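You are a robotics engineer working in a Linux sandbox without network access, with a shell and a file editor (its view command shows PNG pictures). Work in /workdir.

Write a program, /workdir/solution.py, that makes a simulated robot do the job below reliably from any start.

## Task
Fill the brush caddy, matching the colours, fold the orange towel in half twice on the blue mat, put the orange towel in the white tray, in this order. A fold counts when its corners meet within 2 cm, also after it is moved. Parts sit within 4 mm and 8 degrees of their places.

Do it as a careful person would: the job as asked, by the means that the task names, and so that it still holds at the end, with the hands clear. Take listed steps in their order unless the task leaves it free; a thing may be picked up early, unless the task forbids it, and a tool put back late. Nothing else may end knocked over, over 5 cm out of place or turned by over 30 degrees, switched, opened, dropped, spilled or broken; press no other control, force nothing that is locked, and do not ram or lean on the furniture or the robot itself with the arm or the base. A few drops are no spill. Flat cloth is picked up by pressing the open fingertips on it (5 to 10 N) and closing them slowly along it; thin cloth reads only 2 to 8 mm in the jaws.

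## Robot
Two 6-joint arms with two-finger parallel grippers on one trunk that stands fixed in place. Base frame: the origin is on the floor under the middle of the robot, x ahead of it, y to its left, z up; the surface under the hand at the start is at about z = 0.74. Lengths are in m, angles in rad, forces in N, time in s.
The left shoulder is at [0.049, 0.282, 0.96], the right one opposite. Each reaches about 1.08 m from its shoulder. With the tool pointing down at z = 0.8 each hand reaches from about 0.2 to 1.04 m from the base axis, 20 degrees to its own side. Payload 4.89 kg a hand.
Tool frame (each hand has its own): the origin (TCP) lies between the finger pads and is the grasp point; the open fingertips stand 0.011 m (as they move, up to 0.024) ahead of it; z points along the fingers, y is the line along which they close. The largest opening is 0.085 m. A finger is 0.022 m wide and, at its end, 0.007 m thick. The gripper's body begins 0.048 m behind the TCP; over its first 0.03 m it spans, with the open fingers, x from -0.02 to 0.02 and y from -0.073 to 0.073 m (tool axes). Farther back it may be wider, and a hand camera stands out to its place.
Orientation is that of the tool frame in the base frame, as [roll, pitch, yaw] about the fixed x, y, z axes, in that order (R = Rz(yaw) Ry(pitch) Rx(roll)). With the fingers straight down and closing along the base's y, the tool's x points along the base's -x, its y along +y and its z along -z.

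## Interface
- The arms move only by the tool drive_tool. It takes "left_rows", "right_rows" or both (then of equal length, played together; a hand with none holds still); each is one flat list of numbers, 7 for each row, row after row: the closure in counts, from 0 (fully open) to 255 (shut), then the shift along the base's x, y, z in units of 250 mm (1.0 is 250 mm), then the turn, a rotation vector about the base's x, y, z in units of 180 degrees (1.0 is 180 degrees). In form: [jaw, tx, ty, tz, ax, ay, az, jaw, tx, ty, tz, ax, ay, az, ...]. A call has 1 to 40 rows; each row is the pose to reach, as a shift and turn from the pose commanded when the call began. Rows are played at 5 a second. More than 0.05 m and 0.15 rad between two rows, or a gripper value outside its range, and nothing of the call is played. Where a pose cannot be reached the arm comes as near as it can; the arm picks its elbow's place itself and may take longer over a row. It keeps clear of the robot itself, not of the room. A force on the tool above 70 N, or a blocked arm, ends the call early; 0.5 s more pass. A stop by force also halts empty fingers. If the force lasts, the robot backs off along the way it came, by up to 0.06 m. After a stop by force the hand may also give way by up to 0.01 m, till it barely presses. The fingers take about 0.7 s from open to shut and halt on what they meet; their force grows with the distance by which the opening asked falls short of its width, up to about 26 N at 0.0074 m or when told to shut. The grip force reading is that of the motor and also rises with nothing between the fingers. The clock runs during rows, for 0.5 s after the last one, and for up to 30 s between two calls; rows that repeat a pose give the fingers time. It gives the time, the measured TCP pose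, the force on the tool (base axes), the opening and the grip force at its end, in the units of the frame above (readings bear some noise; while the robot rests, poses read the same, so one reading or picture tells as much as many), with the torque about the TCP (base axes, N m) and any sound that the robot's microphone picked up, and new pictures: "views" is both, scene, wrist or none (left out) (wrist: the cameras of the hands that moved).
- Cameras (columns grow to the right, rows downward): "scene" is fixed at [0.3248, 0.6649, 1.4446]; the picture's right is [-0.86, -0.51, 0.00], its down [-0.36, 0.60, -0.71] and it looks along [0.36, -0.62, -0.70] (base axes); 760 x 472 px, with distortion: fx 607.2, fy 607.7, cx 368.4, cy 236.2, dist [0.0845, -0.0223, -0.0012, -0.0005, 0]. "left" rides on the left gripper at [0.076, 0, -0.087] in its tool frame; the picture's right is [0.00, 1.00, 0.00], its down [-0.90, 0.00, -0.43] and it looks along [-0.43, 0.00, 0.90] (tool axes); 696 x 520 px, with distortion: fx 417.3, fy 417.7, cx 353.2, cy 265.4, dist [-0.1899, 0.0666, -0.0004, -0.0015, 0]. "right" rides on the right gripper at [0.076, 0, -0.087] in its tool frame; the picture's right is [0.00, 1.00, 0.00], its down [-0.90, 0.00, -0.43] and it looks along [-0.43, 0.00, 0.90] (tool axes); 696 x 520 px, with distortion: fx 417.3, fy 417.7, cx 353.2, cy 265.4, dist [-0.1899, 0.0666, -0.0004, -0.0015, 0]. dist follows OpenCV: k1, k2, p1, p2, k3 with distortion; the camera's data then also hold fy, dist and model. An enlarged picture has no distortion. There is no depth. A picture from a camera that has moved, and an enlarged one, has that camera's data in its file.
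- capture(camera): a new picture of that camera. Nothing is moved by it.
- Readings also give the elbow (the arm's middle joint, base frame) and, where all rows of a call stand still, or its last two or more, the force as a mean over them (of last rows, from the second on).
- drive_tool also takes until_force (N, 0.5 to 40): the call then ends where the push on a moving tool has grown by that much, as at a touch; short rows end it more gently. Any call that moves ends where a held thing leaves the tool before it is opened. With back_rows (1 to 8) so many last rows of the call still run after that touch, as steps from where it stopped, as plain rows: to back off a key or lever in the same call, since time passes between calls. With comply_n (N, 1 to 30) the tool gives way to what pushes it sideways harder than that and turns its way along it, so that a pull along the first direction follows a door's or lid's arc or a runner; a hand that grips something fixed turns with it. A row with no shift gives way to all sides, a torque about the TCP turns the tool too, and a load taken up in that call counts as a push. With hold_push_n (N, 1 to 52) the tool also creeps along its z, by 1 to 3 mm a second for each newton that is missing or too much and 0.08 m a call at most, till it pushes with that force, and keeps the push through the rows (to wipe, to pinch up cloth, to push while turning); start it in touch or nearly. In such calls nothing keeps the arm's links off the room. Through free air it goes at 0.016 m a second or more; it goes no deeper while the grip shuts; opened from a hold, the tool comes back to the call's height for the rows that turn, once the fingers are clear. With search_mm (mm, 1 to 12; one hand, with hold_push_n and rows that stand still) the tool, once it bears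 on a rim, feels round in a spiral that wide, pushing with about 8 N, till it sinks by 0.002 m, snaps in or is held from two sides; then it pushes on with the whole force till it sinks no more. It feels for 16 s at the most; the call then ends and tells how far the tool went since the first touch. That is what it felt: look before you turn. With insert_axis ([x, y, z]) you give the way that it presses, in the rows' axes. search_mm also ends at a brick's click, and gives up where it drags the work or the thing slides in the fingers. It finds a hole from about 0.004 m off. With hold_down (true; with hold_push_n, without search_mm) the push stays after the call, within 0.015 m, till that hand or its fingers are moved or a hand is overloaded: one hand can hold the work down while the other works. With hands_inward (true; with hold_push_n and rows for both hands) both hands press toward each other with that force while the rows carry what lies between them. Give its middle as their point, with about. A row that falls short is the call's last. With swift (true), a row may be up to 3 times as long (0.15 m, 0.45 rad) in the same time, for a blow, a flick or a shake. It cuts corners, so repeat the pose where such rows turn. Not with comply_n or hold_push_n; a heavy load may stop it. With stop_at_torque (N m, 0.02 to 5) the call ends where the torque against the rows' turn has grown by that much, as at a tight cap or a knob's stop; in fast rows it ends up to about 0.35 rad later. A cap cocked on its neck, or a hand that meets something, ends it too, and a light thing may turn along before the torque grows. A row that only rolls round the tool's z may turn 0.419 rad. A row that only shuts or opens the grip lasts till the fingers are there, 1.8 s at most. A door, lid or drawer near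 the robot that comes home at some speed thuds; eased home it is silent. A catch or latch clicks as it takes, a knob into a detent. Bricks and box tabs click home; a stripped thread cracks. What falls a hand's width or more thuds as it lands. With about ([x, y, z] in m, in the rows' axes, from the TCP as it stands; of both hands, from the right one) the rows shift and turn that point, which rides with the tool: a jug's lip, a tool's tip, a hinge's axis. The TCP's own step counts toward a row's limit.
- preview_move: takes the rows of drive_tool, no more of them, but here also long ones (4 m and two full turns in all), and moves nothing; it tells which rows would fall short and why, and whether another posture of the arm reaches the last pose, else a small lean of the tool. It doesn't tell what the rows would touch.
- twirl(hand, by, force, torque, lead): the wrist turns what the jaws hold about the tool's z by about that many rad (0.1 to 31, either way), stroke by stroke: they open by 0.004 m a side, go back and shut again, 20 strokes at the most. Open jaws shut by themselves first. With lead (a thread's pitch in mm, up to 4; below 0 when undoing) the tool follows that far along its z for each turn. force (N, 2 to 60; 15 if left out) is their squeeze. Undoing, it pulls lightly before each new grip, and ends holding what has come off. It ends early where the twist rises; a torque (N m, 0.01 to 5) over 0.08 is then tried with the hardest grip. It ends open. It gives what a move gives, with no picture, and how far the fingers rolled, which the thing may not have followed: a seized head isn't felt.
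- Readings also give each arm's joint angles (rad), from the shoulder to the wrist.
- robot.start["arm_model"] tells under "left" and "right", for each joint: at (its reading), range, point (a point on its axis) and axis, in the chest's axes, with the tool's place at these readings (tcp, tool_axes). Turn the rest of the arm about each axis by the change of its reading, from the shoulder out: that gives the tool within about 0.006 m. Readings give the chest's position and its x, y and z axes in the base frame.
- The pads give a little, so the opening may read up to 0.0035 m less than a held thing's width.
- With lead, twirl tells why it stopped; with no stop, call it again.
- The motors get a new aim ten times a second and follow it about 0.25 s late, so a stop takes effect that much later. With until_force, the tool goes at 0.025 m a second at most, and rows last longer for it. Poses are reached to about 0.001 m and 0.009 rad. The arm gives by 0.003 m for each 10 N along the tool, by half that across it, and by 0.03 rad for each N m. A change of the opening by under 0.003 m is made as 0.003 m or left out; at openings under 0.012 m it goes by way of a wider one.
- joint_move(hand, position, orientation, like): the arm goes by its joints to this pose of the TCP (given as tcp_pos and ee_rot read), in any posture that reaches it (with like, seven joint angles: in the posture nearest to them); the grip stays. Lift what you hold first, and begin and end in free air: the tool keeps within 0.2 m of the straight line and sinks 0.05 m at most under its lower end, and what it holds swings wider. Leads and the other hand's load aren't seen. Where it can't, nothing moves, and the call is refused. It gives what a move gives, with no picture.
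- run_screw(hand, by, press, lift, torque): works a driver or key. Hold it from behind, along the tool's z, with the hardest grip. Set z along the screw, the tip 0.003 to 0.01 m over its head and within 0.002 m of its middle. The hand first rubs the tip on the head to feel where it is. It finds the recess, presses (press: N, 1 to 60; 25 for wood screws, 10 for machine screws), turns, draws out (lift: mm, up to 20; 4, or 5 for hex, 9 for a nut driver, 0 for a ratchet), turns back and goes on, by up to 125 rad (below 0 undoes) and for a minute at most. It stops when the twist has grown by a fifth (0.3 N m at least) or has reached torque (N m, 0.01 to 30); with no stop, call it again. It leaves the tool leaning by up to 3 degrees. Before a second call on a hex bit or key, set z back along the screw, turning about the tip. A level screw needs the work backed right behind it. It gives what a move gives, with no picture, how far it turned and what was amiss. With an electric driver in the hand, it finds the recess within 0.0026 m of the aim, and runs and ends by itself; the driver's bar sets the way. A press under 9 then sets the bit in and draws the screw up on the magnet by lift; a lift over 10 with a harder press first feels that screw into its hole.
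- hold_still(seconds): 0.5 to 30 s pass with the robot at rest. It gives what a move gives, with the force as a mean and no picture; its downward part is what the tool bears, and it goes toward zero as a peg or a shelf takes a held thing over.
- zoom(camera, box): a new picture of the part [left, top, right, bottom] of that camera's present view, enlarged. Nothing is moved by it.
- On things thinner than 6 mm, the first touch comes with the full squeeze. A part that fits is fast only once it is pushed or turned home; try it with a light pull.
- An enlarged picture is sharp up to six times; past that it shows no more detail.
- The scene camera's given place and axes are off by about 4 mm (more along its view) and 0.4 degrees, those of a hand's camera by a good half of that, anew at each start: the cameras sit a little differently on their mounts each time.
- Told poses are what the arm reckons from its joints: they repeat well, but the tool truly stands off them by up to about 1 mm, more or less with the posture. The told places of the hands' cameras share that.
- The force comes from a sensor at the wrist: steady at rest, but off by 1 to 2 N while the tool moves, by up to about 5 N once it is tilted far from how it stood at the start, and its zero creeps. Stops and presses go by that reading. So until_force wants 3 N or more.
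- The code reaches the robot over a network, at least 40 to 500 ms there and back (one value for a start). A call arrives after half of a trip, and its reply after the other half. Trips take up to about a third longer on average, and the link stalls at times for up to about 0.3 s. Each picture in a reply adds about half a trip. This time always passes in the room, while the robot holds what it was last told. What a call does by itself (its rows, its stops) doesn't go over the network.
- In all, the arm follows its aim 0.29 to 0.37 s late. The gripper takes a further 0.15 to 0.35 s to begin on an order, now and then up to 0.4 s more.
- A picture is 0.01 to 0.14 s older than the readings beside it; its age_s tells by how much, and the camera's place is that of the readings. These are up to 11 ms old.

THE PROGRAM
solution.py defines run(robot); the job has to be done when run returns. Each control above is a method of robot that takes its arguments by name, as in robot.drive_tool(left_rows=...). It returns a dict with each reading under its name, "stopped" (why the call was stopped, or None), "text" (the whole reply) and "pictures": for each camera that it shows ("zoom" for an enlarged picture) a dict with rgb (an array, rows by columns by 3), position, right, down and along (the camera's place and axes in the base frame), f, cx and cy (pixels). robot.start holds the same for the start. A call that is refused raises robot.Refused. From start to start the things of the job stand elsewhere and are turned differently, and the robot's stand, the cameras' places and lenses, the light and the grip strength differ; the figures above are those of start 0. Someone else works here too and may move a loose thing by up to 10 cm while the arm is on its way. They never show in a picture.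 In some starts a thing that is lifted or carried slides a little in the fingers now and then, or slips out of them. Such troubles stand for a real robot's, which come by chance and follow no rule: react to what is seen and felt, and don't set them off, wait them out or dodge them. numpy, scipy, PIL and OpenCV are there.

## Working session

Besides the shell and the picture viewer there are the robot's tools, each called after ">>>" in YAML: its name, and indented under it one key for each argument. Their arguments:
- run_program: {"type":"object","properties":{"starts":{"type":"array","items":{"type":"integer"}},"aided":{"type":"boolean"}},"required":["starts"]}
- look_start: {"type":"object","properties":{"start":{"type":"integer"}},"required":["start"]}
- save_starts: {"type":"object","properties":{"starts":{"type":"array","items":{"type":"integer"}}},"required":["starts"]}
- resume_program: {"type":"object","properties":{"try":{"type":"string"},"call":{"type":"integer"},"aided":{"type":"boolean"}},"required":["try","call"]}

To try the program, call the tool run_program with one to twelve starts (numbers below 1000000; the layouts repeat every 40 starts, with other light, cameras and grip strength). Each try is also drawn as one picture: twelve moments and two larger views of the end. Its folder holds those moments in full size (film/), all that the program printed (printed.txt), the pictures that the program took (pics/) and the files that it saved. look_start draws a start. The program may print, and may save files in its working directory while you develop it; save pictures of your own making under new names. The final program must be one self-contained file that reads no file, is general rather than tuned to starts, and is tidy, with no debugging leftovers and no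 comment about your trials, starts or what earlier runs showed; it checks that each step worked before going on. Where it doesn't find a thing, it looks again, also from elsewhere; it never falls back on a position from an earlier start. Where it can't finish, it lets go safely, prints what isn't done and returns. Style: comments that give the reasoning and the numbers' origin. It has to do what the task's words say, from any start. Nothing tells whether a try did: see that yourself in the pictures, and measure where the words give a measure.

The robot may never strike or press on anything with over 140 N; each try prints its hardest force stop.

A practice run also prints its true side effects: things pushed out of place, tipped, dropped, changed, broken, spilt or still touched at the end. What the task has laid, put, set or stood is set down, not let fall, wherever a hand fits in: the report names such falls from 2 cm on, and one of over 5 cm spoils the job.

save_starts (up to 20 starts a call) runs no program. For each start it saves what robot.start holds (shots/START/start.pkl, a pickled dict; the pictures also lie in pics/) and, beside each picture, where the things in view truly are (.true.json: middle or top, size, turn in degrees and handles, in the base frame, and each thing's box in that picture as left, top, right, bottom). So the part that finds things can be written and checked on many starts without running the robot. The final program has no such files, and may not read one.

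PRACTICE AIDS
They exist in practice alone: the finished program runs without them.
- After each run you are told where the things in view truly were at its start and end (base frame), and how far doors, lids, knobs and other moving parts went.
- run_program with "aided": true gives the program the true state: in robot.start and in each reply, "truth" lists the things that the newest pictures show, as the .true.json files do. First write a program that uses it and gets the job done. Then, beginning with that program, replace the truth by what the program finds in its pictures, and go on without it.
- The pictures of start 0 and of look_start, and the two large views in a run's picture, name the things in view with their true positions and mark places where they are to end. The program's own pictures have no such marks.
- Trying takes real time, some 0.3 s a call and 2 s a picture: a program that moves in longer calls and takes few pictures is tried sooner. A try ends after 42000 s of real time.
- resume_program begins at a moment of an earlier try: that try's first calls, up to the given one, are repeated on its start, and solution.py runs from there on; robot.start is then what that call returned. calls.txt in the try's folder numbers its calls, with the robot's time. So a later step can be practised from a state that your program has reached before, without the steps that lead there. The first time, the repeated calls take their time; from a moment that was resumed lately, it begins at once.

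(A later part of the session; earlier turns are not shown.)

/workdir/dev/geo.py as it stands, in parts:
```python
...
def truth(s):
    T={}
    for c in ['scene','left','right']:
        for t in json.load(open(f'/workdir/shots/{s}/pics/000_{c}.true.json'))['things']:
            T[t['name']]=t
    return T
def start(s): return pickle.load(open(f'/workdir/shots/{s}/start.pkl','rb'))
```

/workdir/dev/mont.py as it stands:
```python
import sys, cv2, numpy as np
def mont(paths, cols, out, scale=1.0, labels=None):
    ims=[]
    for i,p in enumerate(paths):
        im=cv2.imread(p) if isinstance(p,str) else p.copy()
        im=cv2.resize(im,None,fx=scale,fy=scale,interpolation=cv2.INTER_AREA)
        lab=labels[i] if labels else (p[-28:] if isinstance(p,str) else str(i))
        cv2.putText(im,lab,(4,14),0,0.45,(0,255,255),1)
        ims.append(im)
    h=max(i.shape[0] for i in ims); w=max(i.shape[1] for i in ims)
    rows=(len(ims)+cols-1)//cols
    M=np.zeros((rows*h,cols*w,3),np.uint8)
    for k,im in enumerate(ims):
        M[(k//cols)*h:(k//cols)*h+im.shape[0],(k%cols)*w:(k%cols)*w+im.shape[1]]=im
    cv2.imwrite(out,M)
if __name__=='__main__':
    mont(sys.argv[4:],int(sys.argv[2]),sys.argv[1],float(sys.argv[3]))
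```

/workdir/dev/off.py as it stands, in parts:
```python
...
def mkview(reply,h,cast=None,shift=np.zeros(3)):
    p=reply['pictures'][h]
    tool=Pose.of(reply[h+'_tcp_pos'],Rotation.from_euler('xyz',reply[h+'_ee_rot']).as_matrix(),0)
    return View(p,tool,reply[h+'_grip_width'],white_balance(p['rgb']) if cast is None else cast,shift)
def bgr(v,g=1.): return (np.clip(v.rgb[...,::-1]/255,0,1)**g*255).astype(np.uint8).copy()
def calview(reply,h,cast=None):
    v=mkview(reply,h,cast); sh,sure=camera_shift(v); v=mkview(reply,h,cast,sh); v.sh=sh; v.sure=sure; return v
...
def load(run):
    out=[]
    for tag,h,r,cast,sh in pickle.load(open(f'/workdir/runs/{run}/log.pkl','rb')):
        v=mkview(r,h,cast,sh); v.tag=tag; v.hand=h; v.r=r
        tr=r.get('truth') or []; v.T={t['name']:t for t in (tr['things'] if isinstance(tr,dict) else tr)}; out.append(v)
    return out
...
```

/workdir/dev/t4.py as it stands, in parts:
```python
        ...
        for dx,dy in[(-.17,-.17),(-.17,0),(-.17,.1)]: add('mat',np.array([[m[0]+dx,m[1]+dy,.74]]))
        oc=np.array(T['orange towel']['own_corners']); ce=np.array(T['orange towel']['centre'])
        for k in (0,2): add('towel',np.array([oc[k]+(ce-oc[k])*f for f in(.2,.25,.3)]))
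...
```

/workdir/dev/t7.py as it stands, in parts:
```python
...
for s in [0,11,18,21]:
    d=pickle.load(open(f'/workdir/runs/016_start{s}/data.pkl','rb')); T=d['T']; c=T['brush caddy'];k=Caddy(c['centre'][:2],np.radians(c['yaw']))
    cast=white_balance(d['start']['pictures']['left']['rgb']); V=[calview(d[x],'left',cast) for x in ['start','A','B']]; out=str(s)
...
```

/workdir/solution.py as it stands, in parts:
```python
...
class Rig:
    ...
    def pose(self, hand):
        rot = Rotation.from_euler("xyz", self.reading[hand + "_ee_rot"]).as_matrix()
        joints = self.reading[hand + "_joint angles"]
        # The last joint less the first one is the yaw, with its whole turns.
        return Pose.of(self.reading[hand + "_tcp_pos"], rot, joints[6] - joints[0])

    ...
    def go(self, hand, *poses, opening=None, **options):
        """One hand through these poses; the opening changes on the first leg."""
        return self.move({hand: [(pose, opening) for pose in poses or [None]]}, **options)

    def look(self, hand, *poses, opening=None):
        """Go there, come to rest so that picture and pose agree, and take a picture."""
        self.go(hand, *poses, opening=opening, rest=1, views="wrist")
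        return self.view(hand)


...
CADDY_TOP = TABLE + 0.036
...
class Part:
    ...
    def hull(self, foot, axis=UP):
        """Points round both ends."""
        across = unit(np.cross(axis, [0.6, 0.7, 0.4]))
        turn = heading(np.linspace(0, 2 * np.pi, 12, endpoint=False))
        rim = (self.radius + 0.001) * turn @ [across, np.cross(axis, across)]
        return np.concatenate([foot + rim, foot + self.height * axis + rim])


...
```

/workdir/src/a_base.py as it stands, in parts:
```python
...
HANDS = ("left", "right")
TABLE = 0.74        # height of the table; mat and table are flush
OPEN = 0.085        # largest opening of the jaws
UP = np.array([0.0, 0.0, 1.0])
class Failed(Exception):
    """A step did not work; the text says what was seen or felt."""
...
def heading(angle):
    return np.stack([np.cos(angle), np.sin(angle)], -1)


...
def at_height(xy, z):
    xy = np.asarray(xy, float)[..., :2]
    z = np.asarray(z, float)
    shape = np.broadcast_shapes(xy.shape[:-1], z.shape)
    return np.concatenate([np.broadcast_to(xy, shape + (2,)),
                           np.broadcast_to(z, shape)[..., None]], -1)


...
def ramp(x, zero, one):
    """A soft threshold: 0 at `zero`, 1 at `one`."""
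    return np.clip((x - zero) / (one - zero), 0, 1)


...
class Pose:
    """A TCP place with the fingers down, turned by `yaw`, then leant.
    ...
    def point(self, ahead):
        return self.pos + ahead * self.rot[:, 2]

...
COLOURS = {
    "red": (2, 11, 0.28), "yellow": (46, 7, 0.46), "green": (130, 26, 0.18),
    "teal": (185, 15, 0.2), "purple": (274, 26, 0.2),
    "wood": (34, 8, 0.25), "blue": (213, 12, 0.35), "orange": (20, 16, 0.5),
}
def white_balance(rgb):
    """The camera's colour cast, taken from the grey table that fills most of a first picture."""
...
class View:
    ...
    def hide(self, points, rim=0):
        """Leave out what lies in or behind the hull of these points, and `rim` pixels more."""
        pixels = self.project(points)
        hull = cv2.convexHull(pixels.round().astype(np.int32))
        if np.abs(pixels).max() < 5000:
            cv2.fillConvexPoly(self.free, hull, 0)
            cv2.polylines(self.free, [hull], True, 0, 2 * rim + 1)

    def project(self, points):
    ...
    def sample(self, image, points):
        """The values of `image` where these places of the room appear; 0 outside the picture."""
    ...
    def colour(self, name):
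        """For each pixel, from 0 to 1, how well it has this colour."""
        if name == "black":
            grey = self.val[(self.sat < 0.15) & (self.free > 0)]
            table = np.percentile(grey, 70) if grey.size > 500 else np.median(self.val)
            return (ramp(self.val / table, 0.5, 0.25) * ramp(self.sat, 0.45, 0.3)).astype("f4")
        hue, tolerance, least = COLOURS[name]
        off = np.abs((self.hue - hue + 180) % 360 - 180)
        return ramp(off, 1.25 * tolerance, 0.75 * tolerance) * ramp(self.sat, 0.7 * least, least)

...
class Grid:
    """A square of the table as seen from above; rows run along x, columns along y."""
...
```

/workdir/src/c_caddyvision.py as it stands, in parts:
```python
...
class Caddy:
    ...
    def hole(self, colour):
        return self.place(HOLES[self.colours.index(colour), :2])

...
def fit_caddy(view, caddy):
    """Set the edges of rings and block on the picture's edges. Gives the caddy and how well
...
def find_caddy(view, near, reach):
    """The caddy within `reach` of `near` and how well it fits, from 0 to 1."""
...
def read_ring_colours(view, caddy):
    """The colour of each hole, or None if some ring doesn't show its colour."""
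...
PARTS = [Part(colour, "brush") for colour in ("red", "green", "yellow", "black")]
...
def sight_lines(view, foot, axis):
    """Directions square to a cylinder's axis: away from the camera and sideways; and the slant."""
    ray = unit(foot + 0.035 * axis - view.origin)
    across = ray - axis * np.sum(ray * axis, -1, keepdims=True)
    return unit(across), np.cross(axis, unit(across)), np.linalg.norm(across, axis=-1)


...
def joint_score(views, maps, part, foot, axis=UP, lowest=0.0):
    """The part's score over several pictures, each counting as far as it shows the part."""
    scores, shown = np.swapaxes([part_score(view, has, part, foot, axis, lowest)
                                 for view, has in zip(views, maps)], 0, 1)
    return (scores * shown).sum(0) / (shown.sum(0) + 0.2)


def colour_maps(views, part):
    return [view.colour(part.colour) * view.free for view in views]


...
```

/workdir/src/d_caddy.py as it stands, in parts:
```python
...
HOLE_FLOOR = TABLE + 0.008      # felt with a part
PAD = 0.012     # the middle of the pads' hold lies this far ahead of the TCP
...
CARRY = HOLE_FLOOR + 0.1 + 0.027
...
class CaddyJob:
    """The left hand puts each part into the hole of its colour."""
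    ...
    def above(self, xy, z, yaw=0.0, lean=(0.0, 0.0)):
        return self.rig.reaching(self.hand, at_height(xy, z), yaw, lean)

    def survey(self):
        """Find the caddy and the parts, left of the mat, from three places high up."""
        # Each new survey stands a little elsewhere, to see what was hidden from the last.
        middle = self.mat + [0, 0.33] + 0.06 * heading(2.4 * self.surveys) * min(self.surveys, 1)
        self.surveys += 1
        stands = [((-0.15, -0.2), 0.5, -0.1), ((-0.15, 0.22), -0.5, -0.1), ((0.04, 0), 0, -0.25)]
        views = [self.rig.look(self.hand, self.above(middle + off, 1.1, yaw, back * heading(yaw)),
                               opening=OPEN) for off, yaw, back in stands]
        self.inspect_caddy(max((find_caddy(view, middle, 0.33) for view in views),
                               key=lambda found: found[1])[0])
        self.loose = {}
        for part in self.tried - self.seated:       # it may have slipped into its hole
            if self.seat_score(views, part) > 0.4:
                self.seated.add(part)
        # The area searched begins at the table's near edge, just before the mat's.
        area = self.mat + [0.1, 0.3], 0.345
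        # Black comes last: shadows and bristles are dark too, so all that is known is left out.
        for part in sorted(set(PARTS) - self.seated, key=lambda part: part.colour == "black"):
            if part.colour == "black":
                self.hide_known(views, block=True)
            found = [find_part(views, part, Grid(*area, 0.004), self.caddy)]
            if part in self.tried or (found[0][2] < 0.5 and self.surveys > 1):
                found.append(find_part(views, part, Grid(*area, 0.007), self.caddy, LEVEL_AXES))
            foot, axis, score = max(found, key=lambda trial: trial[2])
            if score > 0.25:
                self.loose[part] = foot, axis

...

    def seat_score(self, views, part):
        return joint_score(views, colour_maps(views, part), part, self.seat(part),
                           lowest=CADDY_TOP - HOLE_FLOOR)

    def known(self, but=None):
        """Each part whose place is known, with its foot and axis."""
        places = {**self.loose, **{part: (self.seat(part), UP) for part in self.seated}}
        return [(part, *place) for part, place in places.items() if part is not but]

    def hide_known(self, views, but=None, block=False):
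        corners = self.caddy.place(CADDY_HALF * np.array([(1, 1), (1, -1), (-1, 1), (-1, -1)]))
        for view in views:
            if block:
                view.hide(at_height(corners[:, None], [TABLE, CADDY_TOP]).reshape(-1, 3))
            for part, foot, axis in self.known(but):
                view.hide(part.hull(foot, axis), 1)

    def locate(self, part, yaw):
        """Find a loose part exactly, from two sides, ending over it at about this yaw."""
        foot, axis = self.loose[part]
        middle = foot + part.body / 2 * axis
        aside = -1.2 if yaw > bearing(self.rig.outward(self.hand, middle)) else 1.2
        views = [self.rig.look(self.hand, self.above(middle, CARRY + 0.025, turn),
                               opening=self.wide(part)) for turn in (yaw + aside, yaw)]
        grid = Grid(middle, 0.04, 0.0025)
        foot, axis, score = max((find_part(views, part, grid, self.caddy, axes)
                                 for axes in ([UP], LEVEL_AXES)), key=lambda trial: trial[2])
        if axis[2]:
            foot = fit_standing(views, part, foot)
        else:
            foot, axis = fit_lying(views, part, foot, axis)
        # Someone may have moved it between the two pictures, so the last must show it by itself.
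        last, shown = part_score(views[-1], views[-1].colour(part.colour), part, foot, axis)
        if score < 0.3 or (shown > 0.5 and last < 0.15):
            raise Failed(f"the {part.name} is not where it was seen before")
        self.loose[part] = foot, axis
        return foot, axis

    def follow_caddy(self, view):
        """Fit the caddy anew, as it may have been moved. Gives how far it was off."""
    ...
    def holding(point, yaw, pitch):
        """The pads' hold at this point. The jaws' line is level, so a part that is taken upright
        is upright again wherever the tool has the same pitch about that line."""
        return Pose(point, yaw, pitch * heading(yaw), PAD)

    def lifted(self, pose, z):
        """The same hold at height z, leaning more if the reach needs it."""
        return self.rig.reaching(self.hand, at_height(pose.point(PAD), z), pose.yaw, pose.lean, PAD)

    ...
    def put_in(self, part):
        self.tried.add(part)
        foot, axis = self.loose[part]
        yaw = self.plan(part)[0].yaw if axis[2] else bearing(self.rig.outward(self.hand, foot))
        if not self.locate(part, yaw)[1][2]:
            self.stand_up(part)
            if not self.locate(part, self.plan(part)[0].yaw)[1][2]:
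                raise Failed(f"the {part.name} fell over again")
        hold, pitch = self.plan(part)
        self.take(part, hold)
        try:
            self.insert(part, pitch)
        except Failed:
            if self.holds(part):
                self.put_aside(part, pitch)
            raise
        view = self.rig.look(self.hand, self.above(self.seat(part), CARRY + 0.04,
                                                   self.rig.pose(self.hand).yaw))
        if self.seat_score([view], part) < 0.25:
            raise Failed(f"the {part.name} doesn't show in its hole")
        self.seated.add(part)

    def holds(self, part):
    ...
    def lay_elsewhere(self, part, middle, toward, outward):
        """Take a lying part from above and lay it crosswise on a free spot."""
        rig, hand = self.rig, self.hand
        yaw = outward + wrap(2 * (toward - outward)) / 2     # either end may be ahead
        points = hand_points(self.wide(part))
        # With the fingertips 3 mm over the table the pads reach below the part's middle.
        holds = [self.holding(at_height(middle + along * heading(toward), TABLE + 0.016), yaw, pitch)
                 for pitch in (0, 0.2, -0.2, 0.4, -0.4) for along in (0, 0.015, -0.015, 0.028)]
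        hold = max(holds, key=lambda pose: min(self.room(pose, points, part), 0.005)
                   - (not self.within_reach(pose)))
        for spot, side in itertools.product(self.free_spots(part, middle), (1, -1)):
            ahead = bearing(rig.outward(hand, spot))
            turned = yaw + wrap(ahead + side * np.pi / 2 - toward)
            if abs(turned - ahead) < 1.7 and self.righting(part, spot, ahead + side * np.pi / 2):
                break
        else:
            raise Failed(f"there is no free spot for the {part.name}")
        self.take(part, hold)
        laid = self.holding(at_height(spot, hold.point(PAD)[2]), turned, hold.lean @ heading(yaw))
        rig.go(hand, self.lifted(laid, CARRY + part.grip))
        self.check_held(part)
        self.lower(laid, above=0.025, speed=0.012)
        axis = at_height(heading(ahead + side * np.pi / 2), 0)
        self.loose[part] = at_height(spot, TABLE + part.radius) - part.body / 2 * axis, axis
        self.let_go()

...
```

View /workdir/view/a.png

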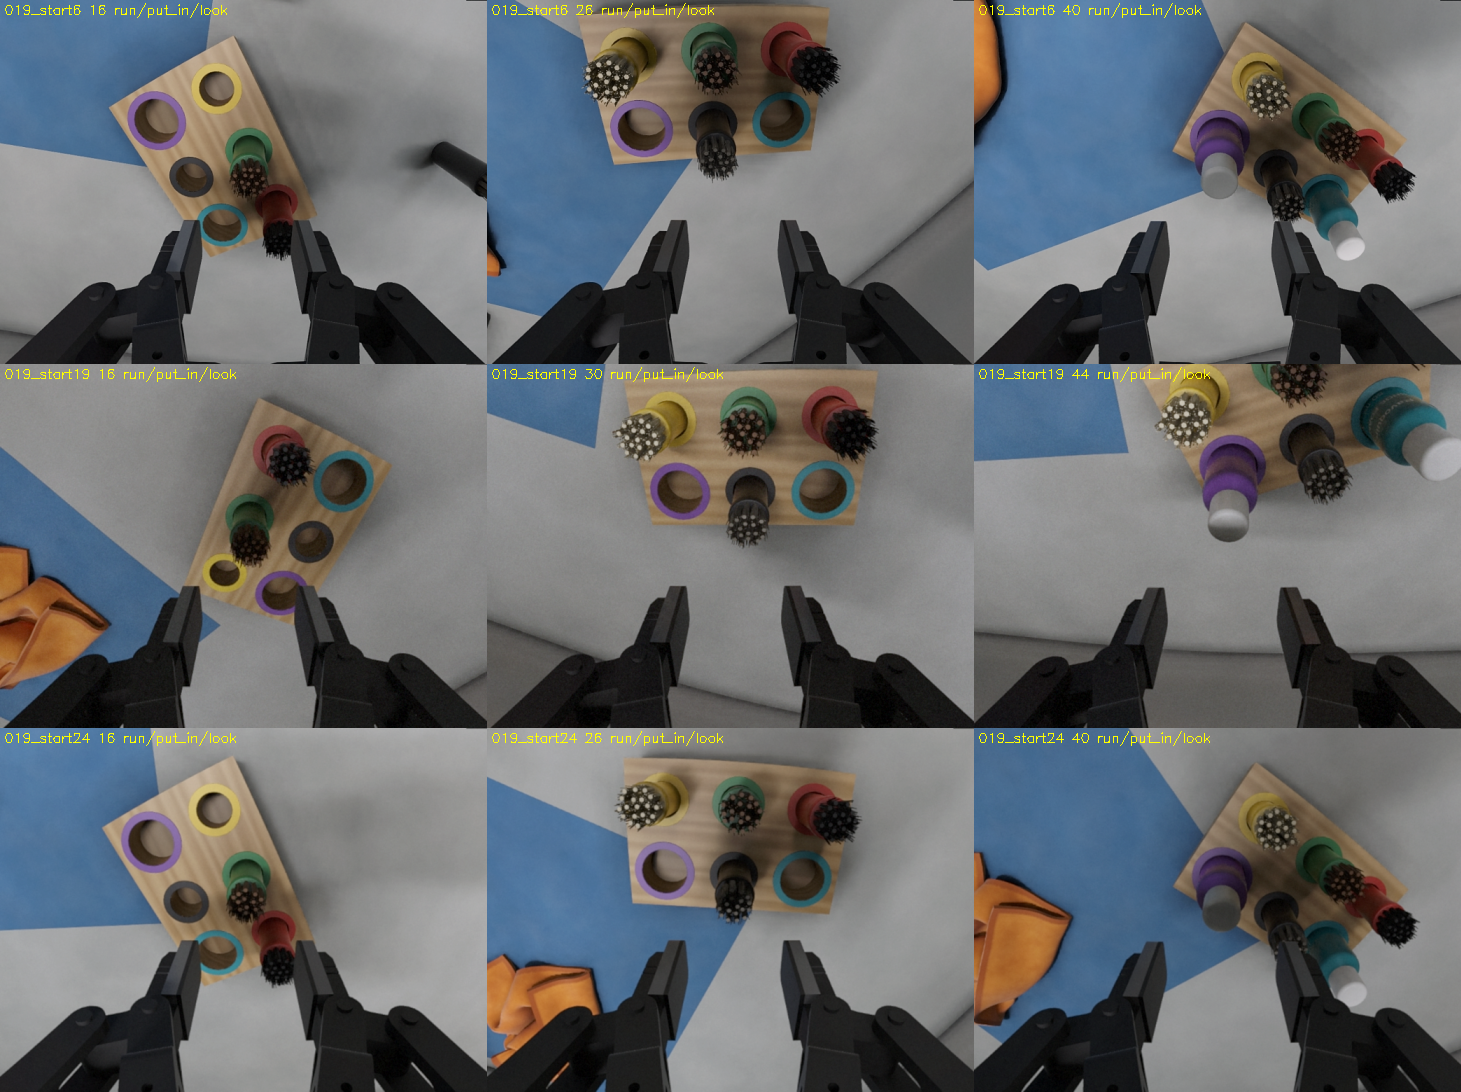

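```bash
cd /workdir && cat > dev/s2.py <<'E'
exec(open('/workdir/dev/off.py').read())
def variant(views,part,seat):
    out=[]
    num=den=0
    for v in views:
        has=v.colour(part.colour)
        if part.colour=='black':
            grey=v.val[(v.sat<.15)&(v.free>0)]; table=np.percentile(grey,70)
            has=np.maximum(has,ramp(v.val/table,.35,.2)).astype('f4')
        away,side,slant=sight_lines(v,seat,UP); r=part.radius
        pts=np.array([seat+r*(np.sin(a)*side-np.cos(a)*away)+t*UP for a in (-.8,0,.8) for t in np.linspace(.04,.064,4)])
        f=v.sample(v.free,pts); w=f.mean()*ramp(slant,.1,.3)
        s=(v.sample(has,pts)*f).sum()/max(f.sum(),1); out.append(round(float(s),2)); num+=s*w; den+=w
    return round(float(num/(den+.2)),2)
for run in ['019_start6','019_start19','019_start24']:
    V=load(run)
    i=0; colours=None; n=0
    while i<len(V)-3 and n<4:
        if all('survey/<listcomp>' in v.tag or 'survey/look' in v.tag for v in V[i:i+3]):
            vs=V[i:i+3]; c=max((find_caddy(v,vs[2].tool.pos[:2],.3) for v in vs),key=lambda f:f[1])[0]
            c,fit=fit_caddy(V[i+3],c); colours=colours or read_ring_colours(V[i+3],c); c.colours=colours
            row=[]
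            for p in PARTS:
                seat=at_height(c.hole(p.colour),HOLE_FLOOR)
                row.append('%s %.2f/%.2f'%(p.colour[0],joint_score(vs,colour_maps(vs,p),p,seat,lowest=.028),variant(vs,p,seat)))
            print(run,i,*row); i+=3; n+=1
        else: i+=1
E
python3 dev/s2.py
```

```text
019_start6 3 r 0.06/0.22 g -0.01/0.17 y -0.04/0.29 b 0.06/0.30 t -0.02/0.13 p -0.01/0.08
019_start6 27 r 0.72/0.81 g 0.57/0.56 y 0.59/0.70 b 0.34/0.68 t 0.06/0.16 p 0.12/0.20
019_start6 41 r 0.63/0.74 g 0.46/0.50 y 0.54/0.75 b 0.05/0.71 t 0.59/0.64 p 0.52/0.56
019_start6 45 r 0.74/0.83 g 0.54/0.59 y 0.47/0.71 b 0.10/0.78 t 0.62/0.70 p 0.44/0.50
019_start19 3 r -0.05/0.15 g -0.01/0.13 y 0.02/0.33 b 0.08/0.26 t -0.04/0.11 p -0.01/0.09
019_start19 17 r 0.74/0.90 g 0.48/0.50 y 0.11/0.42 b 0.09/0.33 t -0.06/0.09 p -0.01/0.09
019_start19 31 r 0.72/0.87 g 0.55/0.58 y 0.47/0.70 b 0.08/0.81 t 0.04/0.14 p -0.04/0.05
019_start19 47 r 0.68/0.89 g 0.36/0.41 y 0.47/0.69 b 0.06/0.73 t 0.57/0.59 p 0.39/0.39
019_start24 3 r 0.12/0.23 g 0.05/0.14 y -0.00/0.29 b 0.09/0.23 t 0.06/0.16 p 0.06/0.11
019_start24 27 r 0.51/0.58 g 0.48/0.48 y 0.68/0.87 b 0.35/0.84 t 0.04/0.15 p 0.13/0.18
019_start24 41 r 0.68/0.76 g 0.45/0.48 y 0.55/0.78 b 0.21/0.59 t 0.57/0.62 p 0.73/0.75
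019_start24 45 r 0.65/0.76 g 0.48/0.50 y 0.53/0.75 b 0.12/0.65 t 0.52/0.55 p 0.52/0.53
```

```bash
cd /workdir && python3 - <<'E'
import re
s=open('dev/s2.py').read()
a=s.index('def variant'); b=s.index('for run in')
s=s[:a]+'''def variant(views,part,seat):
    maps=[]
    for v in views:
        has=v.colour(part.colour)
        if part.colour=='black':
            grey=v.val[(v.sat<.15)&(v.free>0)]; table=np.percentile(grey,70)
            has=ramp(v.val/table,.35,.2).astype('f4')
        maps.append(has*v.free)
    return joint_score(views,maps,part,seat,lowest=.042)
'''+s[b:]
open('dev/s2.py','w').write(s)
E
python3 dev/s2.py
```

```text
019_start6 3 r 0.06/0.22 g -0.01/0.14 y -0.04/0.22 b 0.06/0.15 t -0.02/0.20 p -0.01/0.16
019_start6 27 r 0.72/0.82 g 0.57/0.41 y 0.59/0.68 b 0.34/0.63 t 0.06/0.19 p 0.12/0.21
019_start6 41 r 0.63/0.74 g 0.46/0.40 y 0.54/0.72 b 0.05/0.60 t 0.59/0.65 p 0.52/0.53
019_start6 45 r 0.74/0.84 g 0.54/0.49 y 0.47/0.71 b 0.10/0.71 t 0.62/0.74 p 0.44/0.48
019_start19 3 r -0.05/0.18 g -0.01/0.15 y 0.02/0.33 b 0.08/0.14 t -0.04/0.17 p -0.01/0.16
019_start19 17 r 0.74/0.87 g 0.48/0.40 y 0.11/0.48 b 0.09/0.20 t -0.06/0.13 p -0.01/0.16
019_start19 31 r 0.72/0.82 g 0.55/0.53 y 0.47/0.71 b 0.08/0.75 t 0.04/0.17 p -0.04/0.12
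019_start19 47 r 0.68/0.81 g 0.36/0.34 y 0.47/0.72 b 0.06/0.63 t 0.57/0.57 p 0.39/0.42
019_start24 3 r 0.12/0.17 g 0.05/0.11 y -0.00/0.21 b 0.09/0.11 t 0.06/0.20 p 0.06/0.19
019_start24 27 r 0.51/0.64 g 0.48/0.43 y 0.68/0.88 b 0.35/0.79 t 0.04/0.18 p 0.13/0.19
019_start24 41 r 0.68/0.77 g 0.45/0.48 y 0.55/0.76 b 0.21/0.52 t 0.57/0.69 p 0.73/0.72
019_start24 45 r 0.65/0.81 g 0.48/0.48 y 0.53/0.74 b 0.12/0.61 t 0.52/0.59 p 0.52/0.52
```

```bash
cd /workdir && python3 - <<'E'
s=open('src/a_base.py').read()
old=s[s.index('        if name == "black":\n'):s.index('        hue, tolerance, least = COLOURS[name]')]
new='''        if name in ("black", "dark"):
            grey = self.val[(self.sat < 0.15) & (self.free > 0)]
            share = self.val / (np.percentile(grey, 70) if grey.size > 500 else np.median(self.val))
            has = ramp(share, 0.5, 0.25) * ramp(self.sat, 0.45, 0.3)
            return (has if name == "black" else ramp(share, 0.35, 0.2)).astype(np.float32)
'''
s=s.replace(old,new); open('src/a_base.py','w').write(s)
s=open('src/d_caddy.py').read()
s=s.replace('''            if self.seat_score(views, part) > 0.4:''','''            if self.seat_score(views, part) > 0.25:''')
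s=s.replace('''        return joint_score(views, colour_maps(views, part), part, self.seat(part),
                           lowest=CADDY_TOP - HOLE_FLOOR)
''','''        """From the side, a part in its hole scores over 0.35 and an empty hole under 0.15."""
        # In the caddy the black handle mirrors the wood, so only its darkness tells.
        maps = [view.colour(part.colour.replace("black", "dark")) * view.free for view in views]
        return joint_score(views, maps, part, self.seat(part), lowest=CADDY_TOP - HOLE_FLOOR)
''')
s=s.replace('''        view = self.rig.look(self.hand, self.above(self.seat(part), CARRY + 0.04,
                                                   self.rig.pose(self.hand).yaw))
        if self.seat_score([view], part) < 0.25:
            raise Failed(f"the {part.name} doesn't show in its hole")
        self.seated.add(part)
''','''        # It was felt to go down where the hole was seen; so it is in, if the caddy has stayed put.
        view = self.rig.look(self.hand, self.above(self.seat(part), CARRY + 0.04,
                                                   self.rig.pose(self.hand).yaw))
        view.hide(part.hull(self.seat(part)))
        self.hide_known([view])
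        if self.follow_caddy(view) > 0.008:
            raise Failed(f"the caddy has moved while the {part.name} was put in")
        self.seated.add(part)
''')
s=s.replace('''        holds = [self.holding(at_height(middle + along * heading(toward), TABLE + 0.016), yaw, pitch)
                 for pitch in (0, 0.2, -0.2, 0.4, -0.4) for along in (0, 0.015, -0.015, 0.028)]
''','''        middle = at_height(middle, TABLE + 0.016)
        holds = [self.holding(middle + along * at_height(heading(toward), 0), yaw, pitch)
                 for pitch in (0, 0.2, -0.2, 0.4, -0.4) for along in (0, 0.015, -0.015, 0.028)]
''')
open('src/d_caddy.py','w').write(s)
s=open('dev/s2.py').read()
a=s.index('def variant'); b=s.index('for run in')
s=s[:a]+'''def variant(views,part,seat):
    maps = [view.colour(part.colour.replace("black", "dark")) * view.free for view in views]
    return joint_score(views,maps,part,seat,lowest=.028)
'''+s[b:]
open('dev/s2.py','w').write(s)
E
python3 dev/s2.py | awk '{print $1,$2,$9,$10}'
cat > dev/tail2.py <<'E'

# test of fallen parts: drop some parts on purpose after lifting
DROP=set()
_ins=CaddyJob.insert
def ins(s,part,pitch):
    if part.colour in DROP:
        DROP.discard(part.colour)
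        rig=s.rig; p=rig.pose('left')
        rng=np.random.default_rng(int(rig.reading['time_s']*1000))
        q=p.point(PAD).copy(); q[2]=TABLE+.1
        rig.go('left',Pose(q,p.yaw,p.lean+rng.choice([-1,1])*.6*heading(p.yaw),PAD))
        rig.go('left',opening=OPEN,rest=2)
        rig.go('left',s.lifted(p,CARRY+.05))
        print('\nDROPPED',part.colour)
        raise Failed('dropped')
    return _ins(s,part,pitch)
CaddyJob.insert=ins
_run=run
def run(robot):
    k=int(abs(robot.start['left_tcp_pos'][0])*1e4)
    DROP.update([['red','teal'],['black','purple'],['green','black'],['yellow','teal']][k%4])
    _run(robot)
E
cat src/*.py dev/tail1.py dev/tail2.py > solution.py
```

```text
019_start6 3 b 0.06/0.17
019_start6 27 b 0.34/0.67
019_start6 41 b 0.05/0.56
019_start6 45 b 0.10/0.74
019_start19 3 b 0.08/0.25
019_start19 17 b 0.09/0.28
019_start19 31 b 0.08/0.74
019_start19 47 b 0.06/0.66
019_start24 3 b 0.09/0.18
019_start24 27 b 0.35/0.81
019_start24 41 b 0.21/0.52
019_start24 45 b 0.12/0.57
```

>>> run_program:
  starts: [2,5,7,9]
  aided: true

```text
start 2: the program ran to its end; ended at 328 s after 131 calls; force stops 0; side effects: none; picture: runs/020_start2/film.png
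truly, at the start (base frame, m): brush caddy middle [0.85, 0.11, 0.758], turned 132.0 degrees; red dauber brush middle [0.666, 0.119, 0.784], turned -91.0 degrees; green dauber brush middle [0.533, 0.289, 0.784], turned 162.0 degrees; yellow dauber brush middle [0.543, 0.132, 0.784], turned 131.0 degrees; black dauber brush middle [0.443, 0.2, 0.784], turned 166.0 degrees; teal bottle middle [0.531, 0.202, 0.79], turned -93.0 degrees; purple bottle middle [0.426, 0.267, 0.79], turned 43.0 degrees; orange towel middle [0.667, -0.154, 0.759], its own corners [[0.593, -0.078, 0.743], [0.597, -0.195, 0.743], [0.699, -0.299, 0.743], [0.637, -0.066, 0.772]], 29% lying open; blue mat top [0.645, -0.13, 0.74], turned 90.0 degrees; tray top [0.605, -0.48, 0.744], turned -90.0 degrees; white tray middle [0.605, -0.48, 0.755], turned -90.0 degrees
truly, at the end (base frame, m): brush caddy middle [0.851, 0.11, 0.758], turned 132.0 degrees; red dauber brush middle [0.909, 0.087, 0.792], turned -85.0 degrees; green dauber brush middle [0.871, 0.128, 0.792], turned 134.0 degrees; yellow dauber brush middle [0.834, 0.169, 0.792], turned 150.0 degrees; black dauber brush middle [0.83, 0.09, 0.792], turned -177.0 degrees; teal bottle middle [0.867, 0.049, 0.798], turned -64.0 degrees; purple bottle middle [0.792, 0.131, 0.798], turned 72.0 degrees; orange towel middle [0.667, -0.154, 0.759], its own corners [[0.593, -0.078, 0.743], [0.597, -0.195, 0.743], [0.699, -0.299, 0.743], [0.637, -0.066, 0.772]], 29% lying open; blue mat top [0.645, -0.13, 0.74], turned 90.0 degrees; tray top [0.605, -0.48, 0.744], turned -90.0 degrees; white tray middle [0.605, -0.48, 0.755], turned -90.0 degrees
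r 1.0 short 0.0005; g 2.7 
DROPPED green
dropped; looking again
y 1.3 short 0.0002; b 2.5 
DROPPED black
dropped; looking again
t 1.3 short 0.0004; p 0.7 short -0.0002; g(lying) 3.2 g 1.3 short -0.0001; b(lying) 2.8 b 1.7 short -0.0002;

start 5: the program ran to its end; ended at 429 s after 158 calls; force stops 0; side effects: none; picture: runs/020_start5/film.png
truly, at the start (base frame, m): brush caddy middle [0.619, 0.237, 0.758], turned 161.0 degrees; red dauber brush middle [0.337, 0.174, 0.784], turned 90.0 degrees; green dauber brush middle [0.332, 0.395, 0.784], turned 32.0 degrees; yellow dauber brush middle [0.317, 0.294, 0.784], turned -145.0 degrees; black dauber brush middle [0.37, 0.295, 0.784], turned 169.0 degrees; teal bottle middle [0.471, 0.207, 0.79], turned 152.0 degrees; purple bottle middle [0.48, 0.282, 0.79], turned 33.0 degrees; orange towel middle [0.509, -0.048, 0.759], its own corners [[0.408, 0.007, 0.743], [0.447, -0.106, 0.743], [0.57, -0.175, 0.743], [0.481, -0.026, 0.786]], 34% lying open; blue mat top [0.495, -0.08, 0.74], turned 90.0 degrees; tray top [0.455, -0.43, 0.744], turned -90.0 degrees
truly, at the end (base frame, m): brush caddy middle [0.616, 0.238, 0.758], turned 161.0 degrees; red dauber brush middle [0.678, 0.247, 0.792], turned 46.0 degrees; green dauber brush middle [0.626, 0.264, 0.792], turned 22.0 degrees; yellow dauber brush middle [0.573, 0.283, 0.792], turned -139.0 degrees; black dauber brush middle [0.607, 0.211, 0.792], turned 106.0 degrees; teal bottle middle [0.661, 0.194, 0.798], turned 144.0 degrees; purple bottle middle [0.555, 0.231, 0.798], turned 76.0 degrees; orange towel middle [0.509, -0.048, 0.759], its own corners [[0.408, 0.007, 0.743], [0.447, -0.106, 0.743], [0.57, -0.175, 0.743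], [0.481, -0.026, 0.786]], 34% lying open; blue mat top [0.495, -0.08, 0.74], turned 90.0 degrees; tray top [0.455, -0.43, 0.744], turned -90.0 degrees; white tray middle [0.455, -0.43, 0.755], turned -90.0 degrees
r 0.4 
DROPPED red
dropped; looking again
g 0.2 short -0.0006; y 1.0 short -0.0002; b 1.0 short 0.0005; t 0.7 
DROPPED teal
dropped; looking again
p 0.7 short 0.0002; r(lying) 1.7 r(lying) 3.1 r 1.0 searched -0.0004 short -0.0004; t(lying) 2.6 t(lying) 11.3 t 0.6 short 0.0002;

start 7: the program ran to its end; ended at 470 s after 163 calls; force stops 0; side effects: wj yellow dauber on the floor; picture: runs/020_start7/film.png
truly, at the start (base frame, m): brush caddy middle [0.658, 0.346, 0.758], turned 98.0 degrees; red dauber brush middle [0.688, 0.148, 0.784], turned -83.0 degrees; green dauber brush middle [0.503, 0.162, 0.784], turned 52.0 degrees; yellow dauber brush middle [0.51, 0.389, 0.784], turned 50.0 degrees; black dauber brush middle [0.595, 0.15, 0.784], turned -165.0 degrees; teal bottle middle [0.843, 0.237, 0.79], turned 169.0 degrees; purple bottle middle [0.496, 0.312, 0.79], turned 159.0 degrees; orange towel middle [0.76, -0.109, 0.759], its own corners [[0.7, -0.013, 0.743], [0.682, -0.13, 0.743], [0.77, -0.257, 0.743], [0.749, -0.024, 0.775]], 30% lying open; blue mat top [0.695, -0.08, 0.74], turned 90.0 degrees; tray top [0.655, -0.43, 0.744], turned -90.0 degrees; white tray middle [0.655, -0.43, 0.755], turned -90.0 degrees
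truly, at the end (base frame, m): brush caddy middle [0.658, 0.346, 0.758], turned 98.0 degrees; red dauber brush middle [0.694, 0.294, 0.792], turned -72.0 degrees; green dauber brush middle [0.685, 0.35, 0.792], turned 23.0 degrees; black dauber brush middle [0.631, 0.343, 0.792], turned -145.0 degrees; teal bottle middle [0.637, 0.288, 0.798], turned 171.0 degrees; purple bottle middle [0.623, 0.398, 0.798], turned 125.0 degrees; orange towel middle [0.76, -0.109, 0.759], its own corners [[0.7, -0.013, 0.743], [0.682, -0.13, 0.743], [0.77, -0.257, 0.743], [0.749, -0.024, 0.775]], 30% lying open; blue mat top [0.695, -0.08, 0.74], turned 90.0 degrees; tray top [0.655, -0.43, 0.744], turned -90.0 degrees; white tray middle [0.655, -0.43, 0.755], turned -90.0 degrees
r 1.1 short -0.0001; g 0.9 short -0.0031; y 1.6 
DROPPED yellow
dropped; looking again
b 1.1 short -0.0006; t 1.1 
DROPPED teal
dropped; looking again
p 0.8 short 0.0007; t(lying) 2.2 t(lying) 6.6 t 1.6 the teal bottle is not between the jaws; looking again
t 0.4 short 0.0007; FAILED not in the caddy: yellow brush

start 9: the program ran to its end; ended at 360 s after 144 calls; force stops 0; side effects: none; picture: runs/020_start9/film.png
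truly, at the start (base frame, m): brush caddy middle [0.829, 0.18, 0.758], turned -22.0 degrees; red dauber brush middle [0.498, 0.164, 0.784], turned 177.0 degrees; green dauber brush middle [0.616, 0.243, 0.784], turned 167.0 degrees; yellow dauber brush middle [0.64, 0.384, 0.784], turned 26.0 degrees; black dauber brush middle [0.557, 0.163, 0.784], turned -164.0 degrees; teal bottle middle [0.666, 0.141, 0.79], turned 171.0 degrees; purple bottle middle [0.595, 0.447, 0.79], turned 139.0 degrees; orange towel middle [0.75, -0.117, 0.76], its own corners [[0.677, -0.028, 0.744], [0.673, -0.145, 0.743], [0.77, -0.258, 0.743], [0.72, -0.09, 0.79]], 31% lying open; blue mat top [0.695, -0.08, 0.74], turned 90.0 degrees; tray top [0.655, -0.43, 0.744], turned -90.0 degrees; white tray middle [0.655, -0.43, 0.755], turned -90.0 degrees
truly, at the end (base frame, m): brush caddy middle [0.829, 0.179, 0.758], turned -22.0 degrees; red dauber brush middle [0.767, 0.173, 0.792], turned 7.0 degrees; green dauber brush middle [0.819, 0.153, 0.792], turned 165.0 degrees; yellow dauber brush middle [0.871, 0.132, 0.792], turned 16.0 degrees; black dauber brush middle [0.839, 0.205, 0.792], turned 133.0 degrees; teal bottle middle [0.788, 0.226, 0.798], turned 34.0 degrees; purple bottle middle [0.892, 0.184, 0.798], turned 160.0 degrees; orange towel middle [0.75, -0.117, 0.76], its own corners [[0.677, -0.028, 0.744], [0.673, -0.145, 0.743], [0.77, -0.258, 0.743], [0.72, -0.09, 0.79]], 31% lying open; blue mat top [0.695, -0.08, 0.74], turned 90.0 degrees; tray top [0.655, -0.43, 0.744], turned -90.0 degrees; white tray middle [0.655, -0.43, 0.755], turned -90.0 degrees
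r 1.0 
DROPPED red
dropped; looking again
g 0.6 short -0.0; y 1.5 short -0.0; b 1.5 short -0.0; t 1.1 
DROPPED teal
dropped; looking again
p 0.6 short -0.0006; r(lying) 6.8 r 1.5 short 0.0003; t(lying) 5.1 t(lying) 11.9 t 1.7 short 0.0005;
```

```bash
cd /workdir && cat > dev/s3.py <<'E'
exec(open('/workdir/dev/off.py').read())
V=load('020_start7')
for i,v in enumerate(V):
    t=v.T.get('yellow dauber brush'); u=v.T.get('teal bottle')
    if 15<i<60: print(i,round(v.r['time_s']),v.tag[-24:],t and t['centre'],u and u['centre'])
E
python3 dev/s3.py
```

```text
16 77 run/put_in/look [0.51, 0.389, 0.784] [0.843, 0.237, 0.79]
17 79 loc/locate/look [0.51, 0.389, 0.784] [0.843, 0.237, 0.79]
18 82 loc/locate/look [0.51, 0.389, 0.784] [0.843, 0.237, 0.79]
19 99 run/survey/look [0.721, 0.773, 0.013] [0.843, 0.237, 0.79]
20 102 run/survey/look [0.721, 0.773, 0.013] [0.843, 0.237, 0.79]
21 104 run/survey/look [0.721, 0.773, 0.013] [0.843, 0.237, 0.79]
22 110 urvey/inspect_caddy/look [0.721, 0.773, 0.013] [0.843, 0.237, 0.79]
23 117 loc/locate/look [0.721, 0.773, 0.013] [0.843, 0.237, 0.79]
24 120 loc/locate/look [0.721, 0.773, 0.013] [0.843, 0.237, 0.79]
25 131 ins/insert/look [0.721, 0.773, 0.013] [0.843, 0.237, 0.79]
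26 133 ins/insert/look [0.721, 0.773, 0.013] [0.843, 0.237, 0.79]
27 144 run/put_in/look [0.721, 0.773, 0.013] [0.843, 0.237, 0.79]
28 147 loc/locate/look [0.721, 0.773, 0.013] [0.843, 0.237, 0.79]
29 149 loc/locate/look [0.721, 0.773, 0.013] [0.843, 0.237, 0.79]
30 167 run/survey/look [0.721, 0.773, 0.013] [0.823, 0.286, 0.757]
31 170 run/survey/look [0.721, 0.773, 0.013] [0.823, 0.286, 0.757]
32 172 run/survey/look [0.721, 0.773, 0.013] [0.823, 0.286, 0.757]
33 179 urvey/inspect_caddy/look [0.721, 0.773, 0.013] [0.823, 0.286, 0.757]
34 187 loc/locate/look [0.721, 0.773, 0.013] [0.823, 0.286, 0.757]
35 190 loc/locate/look [0.721, 0.773, 0.013] [0.823, 0.286, 0.757]
36 200 ins/insert/look [0.721, 0.773, 0.013] [0.823, 0.286, 0.757]
37 202 ins/insert/look [0.721, 0.773, 0.013] [0.823, 0.286, 0.757]
38 213 run/put_in/look [0.721, 0.773, 0.013] [0.823, 0.286, 0.757]
39 215 loc/locate/look [0.721, 0.773, 0.013] [0.823, 0.286, 0.757]
40 218 loc/locate/look [0.721, 0.773, 0.013] [0.823, 0.286, 0.757]
41 242 loc/locate/look [0.721, 0.773, 0.013] [0.786, 0.406, 0.757]
42 244 loc/locate/look [0.721, 0.773, 0.013] [0.786, 0.406, 0.757]
43 276 loc/locate/look [0.721, 0.773, 0.013] [0.785, 0.39, 0.79]
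44 278 loc/locate/look [0.721, 0.773, 0.013] [0.785, 0.39, 0.79]
45 291 run/survey/look [0.721, 0.773, 0.013] [0.784, 0.389, 0.79]
46 294 run/survey/look [0.721, 0.773, 0.013] [0.784, 0.389, 0.79]
47 297 run/survey/look [0.721, 0.773, 0.013] [0.784, 0.389, 0.79]
48 305 urvey/inspect_caddy/look [0.721, 0.773, 0.013] [0.784, 0.389, 0.79]
49 312 loc/locate/look [0.721, 0.773, 0.013] [0.784, 0.389, 0.79]
50 315 loc/locate/look [0.721, 0.773, 0.013] [0.784, 0.389, 0.79]
51 326 ins/insert/look [0.721, 0.773, 0.013] [0.637, 0.287, 0.924]
52 328 ins/insert/look [0.721, 0.773, 0.013] [0.638, 0.288, 0.865]
53 338 run/put_in/look [0.721, 0.773, 0.013] [0.637, 0.288, 0.798]
54 341 run/survey/look [0.721, 0.773, 0.013] [0.637, 0.288, 0.798]
55 344 run/survey/look [0.721, 0.773, 0.013] [0.637, 0.288, 0.798]
56 346 run/survey/look [0.721, 0.773, 0.013] [0.637, 0.288, 0.798]
57 353 urvey/inspect_caddy/look [0.721, 0.773, 0.013] [0.637, 0.288, 0.798]
58 358 run/survey/look [0.721, 0.773, 0.013] [0.637, 0.288, 0.798]
59 361 run/survey/look [0.721, 0.773, 0.013] [0.637, 0.288, 0.798]
```

```bash
cd /workdir && python3 - <<'E'
s=open('src/d_caddy.py').read()
s=s.replace('''            if self.seat_score(views, part) > 0.25:''','''            if self.shows_in_hole(views, part):''')
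a=s.index('    def seat_score'); b=s.index('    def known(')
s=s[:a]+'''    def shows_in_hole(self, views, part):
        # In the caddy the black handle mirrors the wood, so only its darkness tells. The limits
        # lie halfway between the scores of an empty hole and of a filled one.
        colour, least = ("dark", 0.4) if part.colour == "black" else (part.colour, 0.25)
        maps = [view.colour(colour) * view.free for view in views]
        return joint_score(views, maps, part, self.seat(part), lowest=CADDY_TOP - HOLE_FLOOR) > least

'''+s[b:]
open('src/d_caddy.py','w').write(s)
E
cat > dev/s4.py <<'E'
exec(open('/workdir/dev/off.py').read())
def top(v,c,half,res,z=TABLE+.006,g=.8):
    G=Grid(np.array(c),half,res); uv=v.project(at_height(G.xy,z)).astype('f4')
    return cv2.remap(bgr(v,g),uv[...,0],uv[...,1],cv2.INTER_CUBIC),G
if __name__=='__main__':
  ims=[];lab=[]
  for s in (0,11,18,21):
    D=pickle.load(open(f'runs/016_start{s}/data.pkl','rb'))
    T=truth(s)['orange towel']
    for k in 'AB':
        r=D[k]
        if 'right' in r['pictures']:
            v=calview(r,'right',white_balance(D['start']['pictures']['right']['rgb']))
            im,G=top(v,T['centre'],.18,.00075)
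            for i,c in enumerate(T['own_corners']):
                p=((np.array(c[:2])-G.xy[0,0])/G.step)[::-1].astype(int); cv2.circle(im,tuple(map(int,p)),4,(255,255,255),1); cv2.putText(im,str(i),tuple(map(int,p+6)),0,.5,(255,255,255))
            ims.append(im); lab.append(f'{s}{k} {v.origin.round(2)}')
  mont(ims,4,'view/a.png',.9,lab)
E
python3 dev/s4.py
```

```text
(no output)
```

View /workdir/view/a.png

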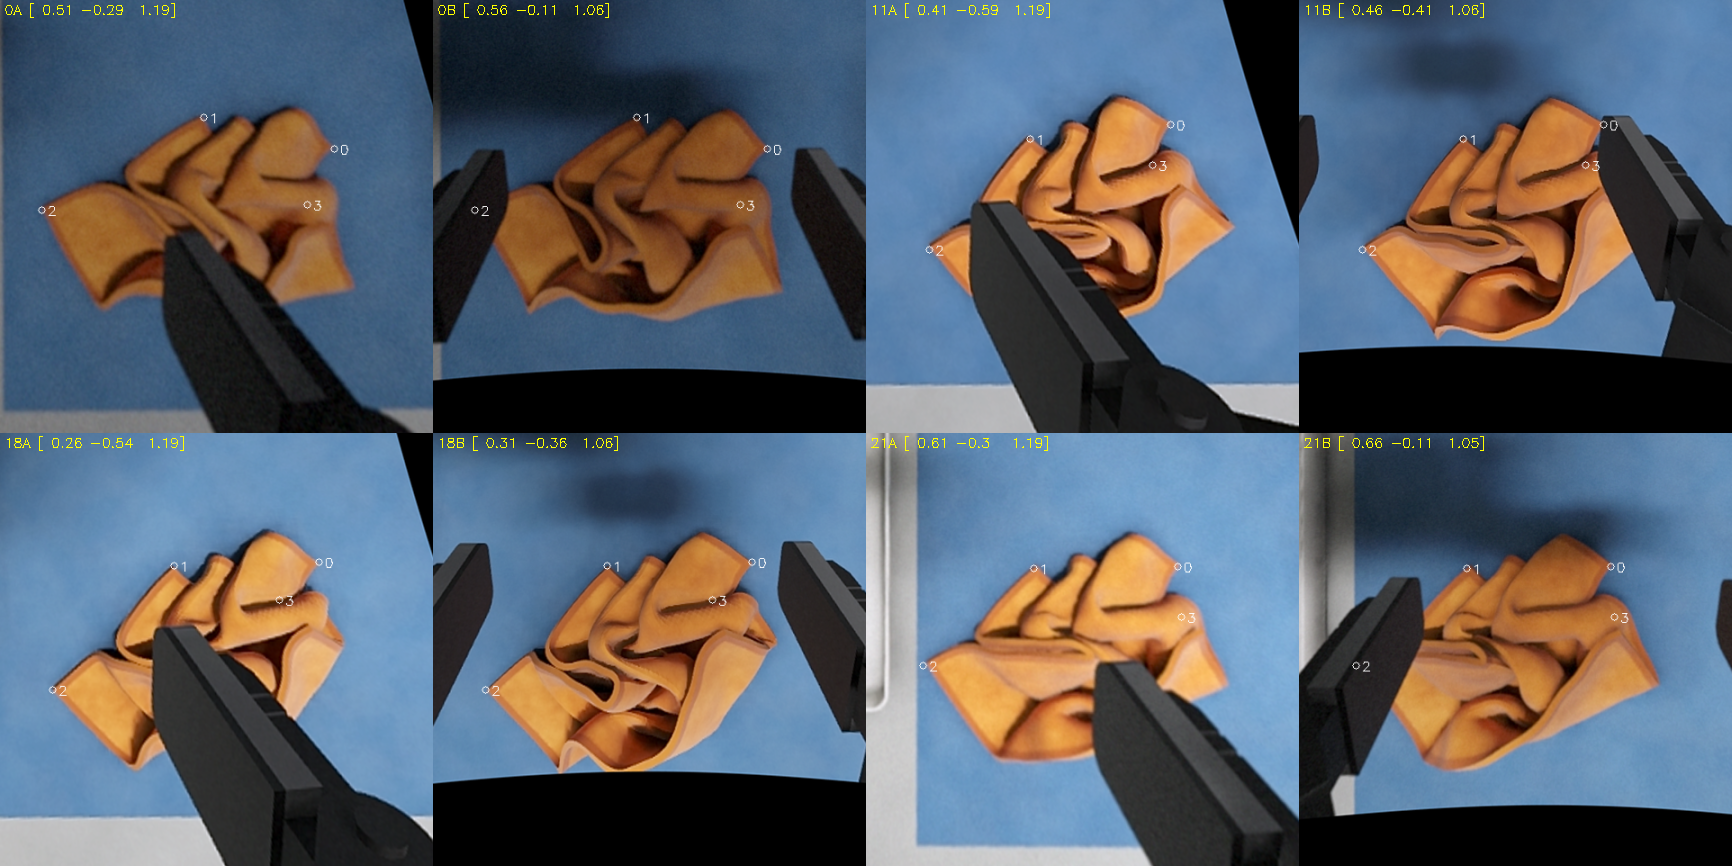

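```bash
cd /workdir && cat > dev/s5.py <<'E'
__name__='x'; exec(open('/workdir/dev/s4.py').read())
ims=[];lab=[]
for s in range(40):
    S=start(s); T=truth(s)['orange towel']; oc=np.array(T['own_corners'])
    best=None
    for h in HANDS:
        v=mkview(S,h); n=v.sample(v.free,oc[:3]).sum()
        if best is None or n>=best[0]: best=(n,h,v)
    n,h,v=best
    im,G=top(v,T['centre'],.16,.0015)
    for i,c in enumerate(oc[:3]):
        p=((np.array(c[:2])-G.xy[0,0])/G.step)[::-1].astype(int); cv2.circle(im,tuple(map(int,p)),3,(255,255,255),1)
    ims.append(im); lab.append(f'{s}{h[0]} {n:.0f}')
mont(ims,8,'view/a.png',1,lab)
ims=[];lab=[]
for s in (0,11,18,21):
    D=pickle.load(open(f'runs/016_start{s}/data.pkl','rb')); T=truth(s)['orange towel']
    v=calview(D['B'],'right',white_balance(D['start']['pictures']['right']['rgb']))
    G=Grid(np.array(T['centre']),.16,.00075); P=at_height(G.xy,.746)
    L=v.sample(v.log,P); q=L[...,1]-L[...,0]; m=v.sample(v.colour('orange'),P)
    med=np.median(q[m>.9]); ims.append(cv2.cvtColor((np.clip((q-med)/.5+.6,0,1)*255).astype('u1'),8)); lab.append(f'{s} G/R {med:.2f}')
    q=L[...,0]; med=np.median(q[m>.9]); ims.append(cv2.cvtColor((np.clip((q-med)/1.+.7,0,1)*255).astype('u1'),8)); lab.append(f'{s} R {med:.2f}')
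mont(ims,4,'view/b.png',1,lab)
E
python3 dev/s5.py
```

```text
(no output)
```

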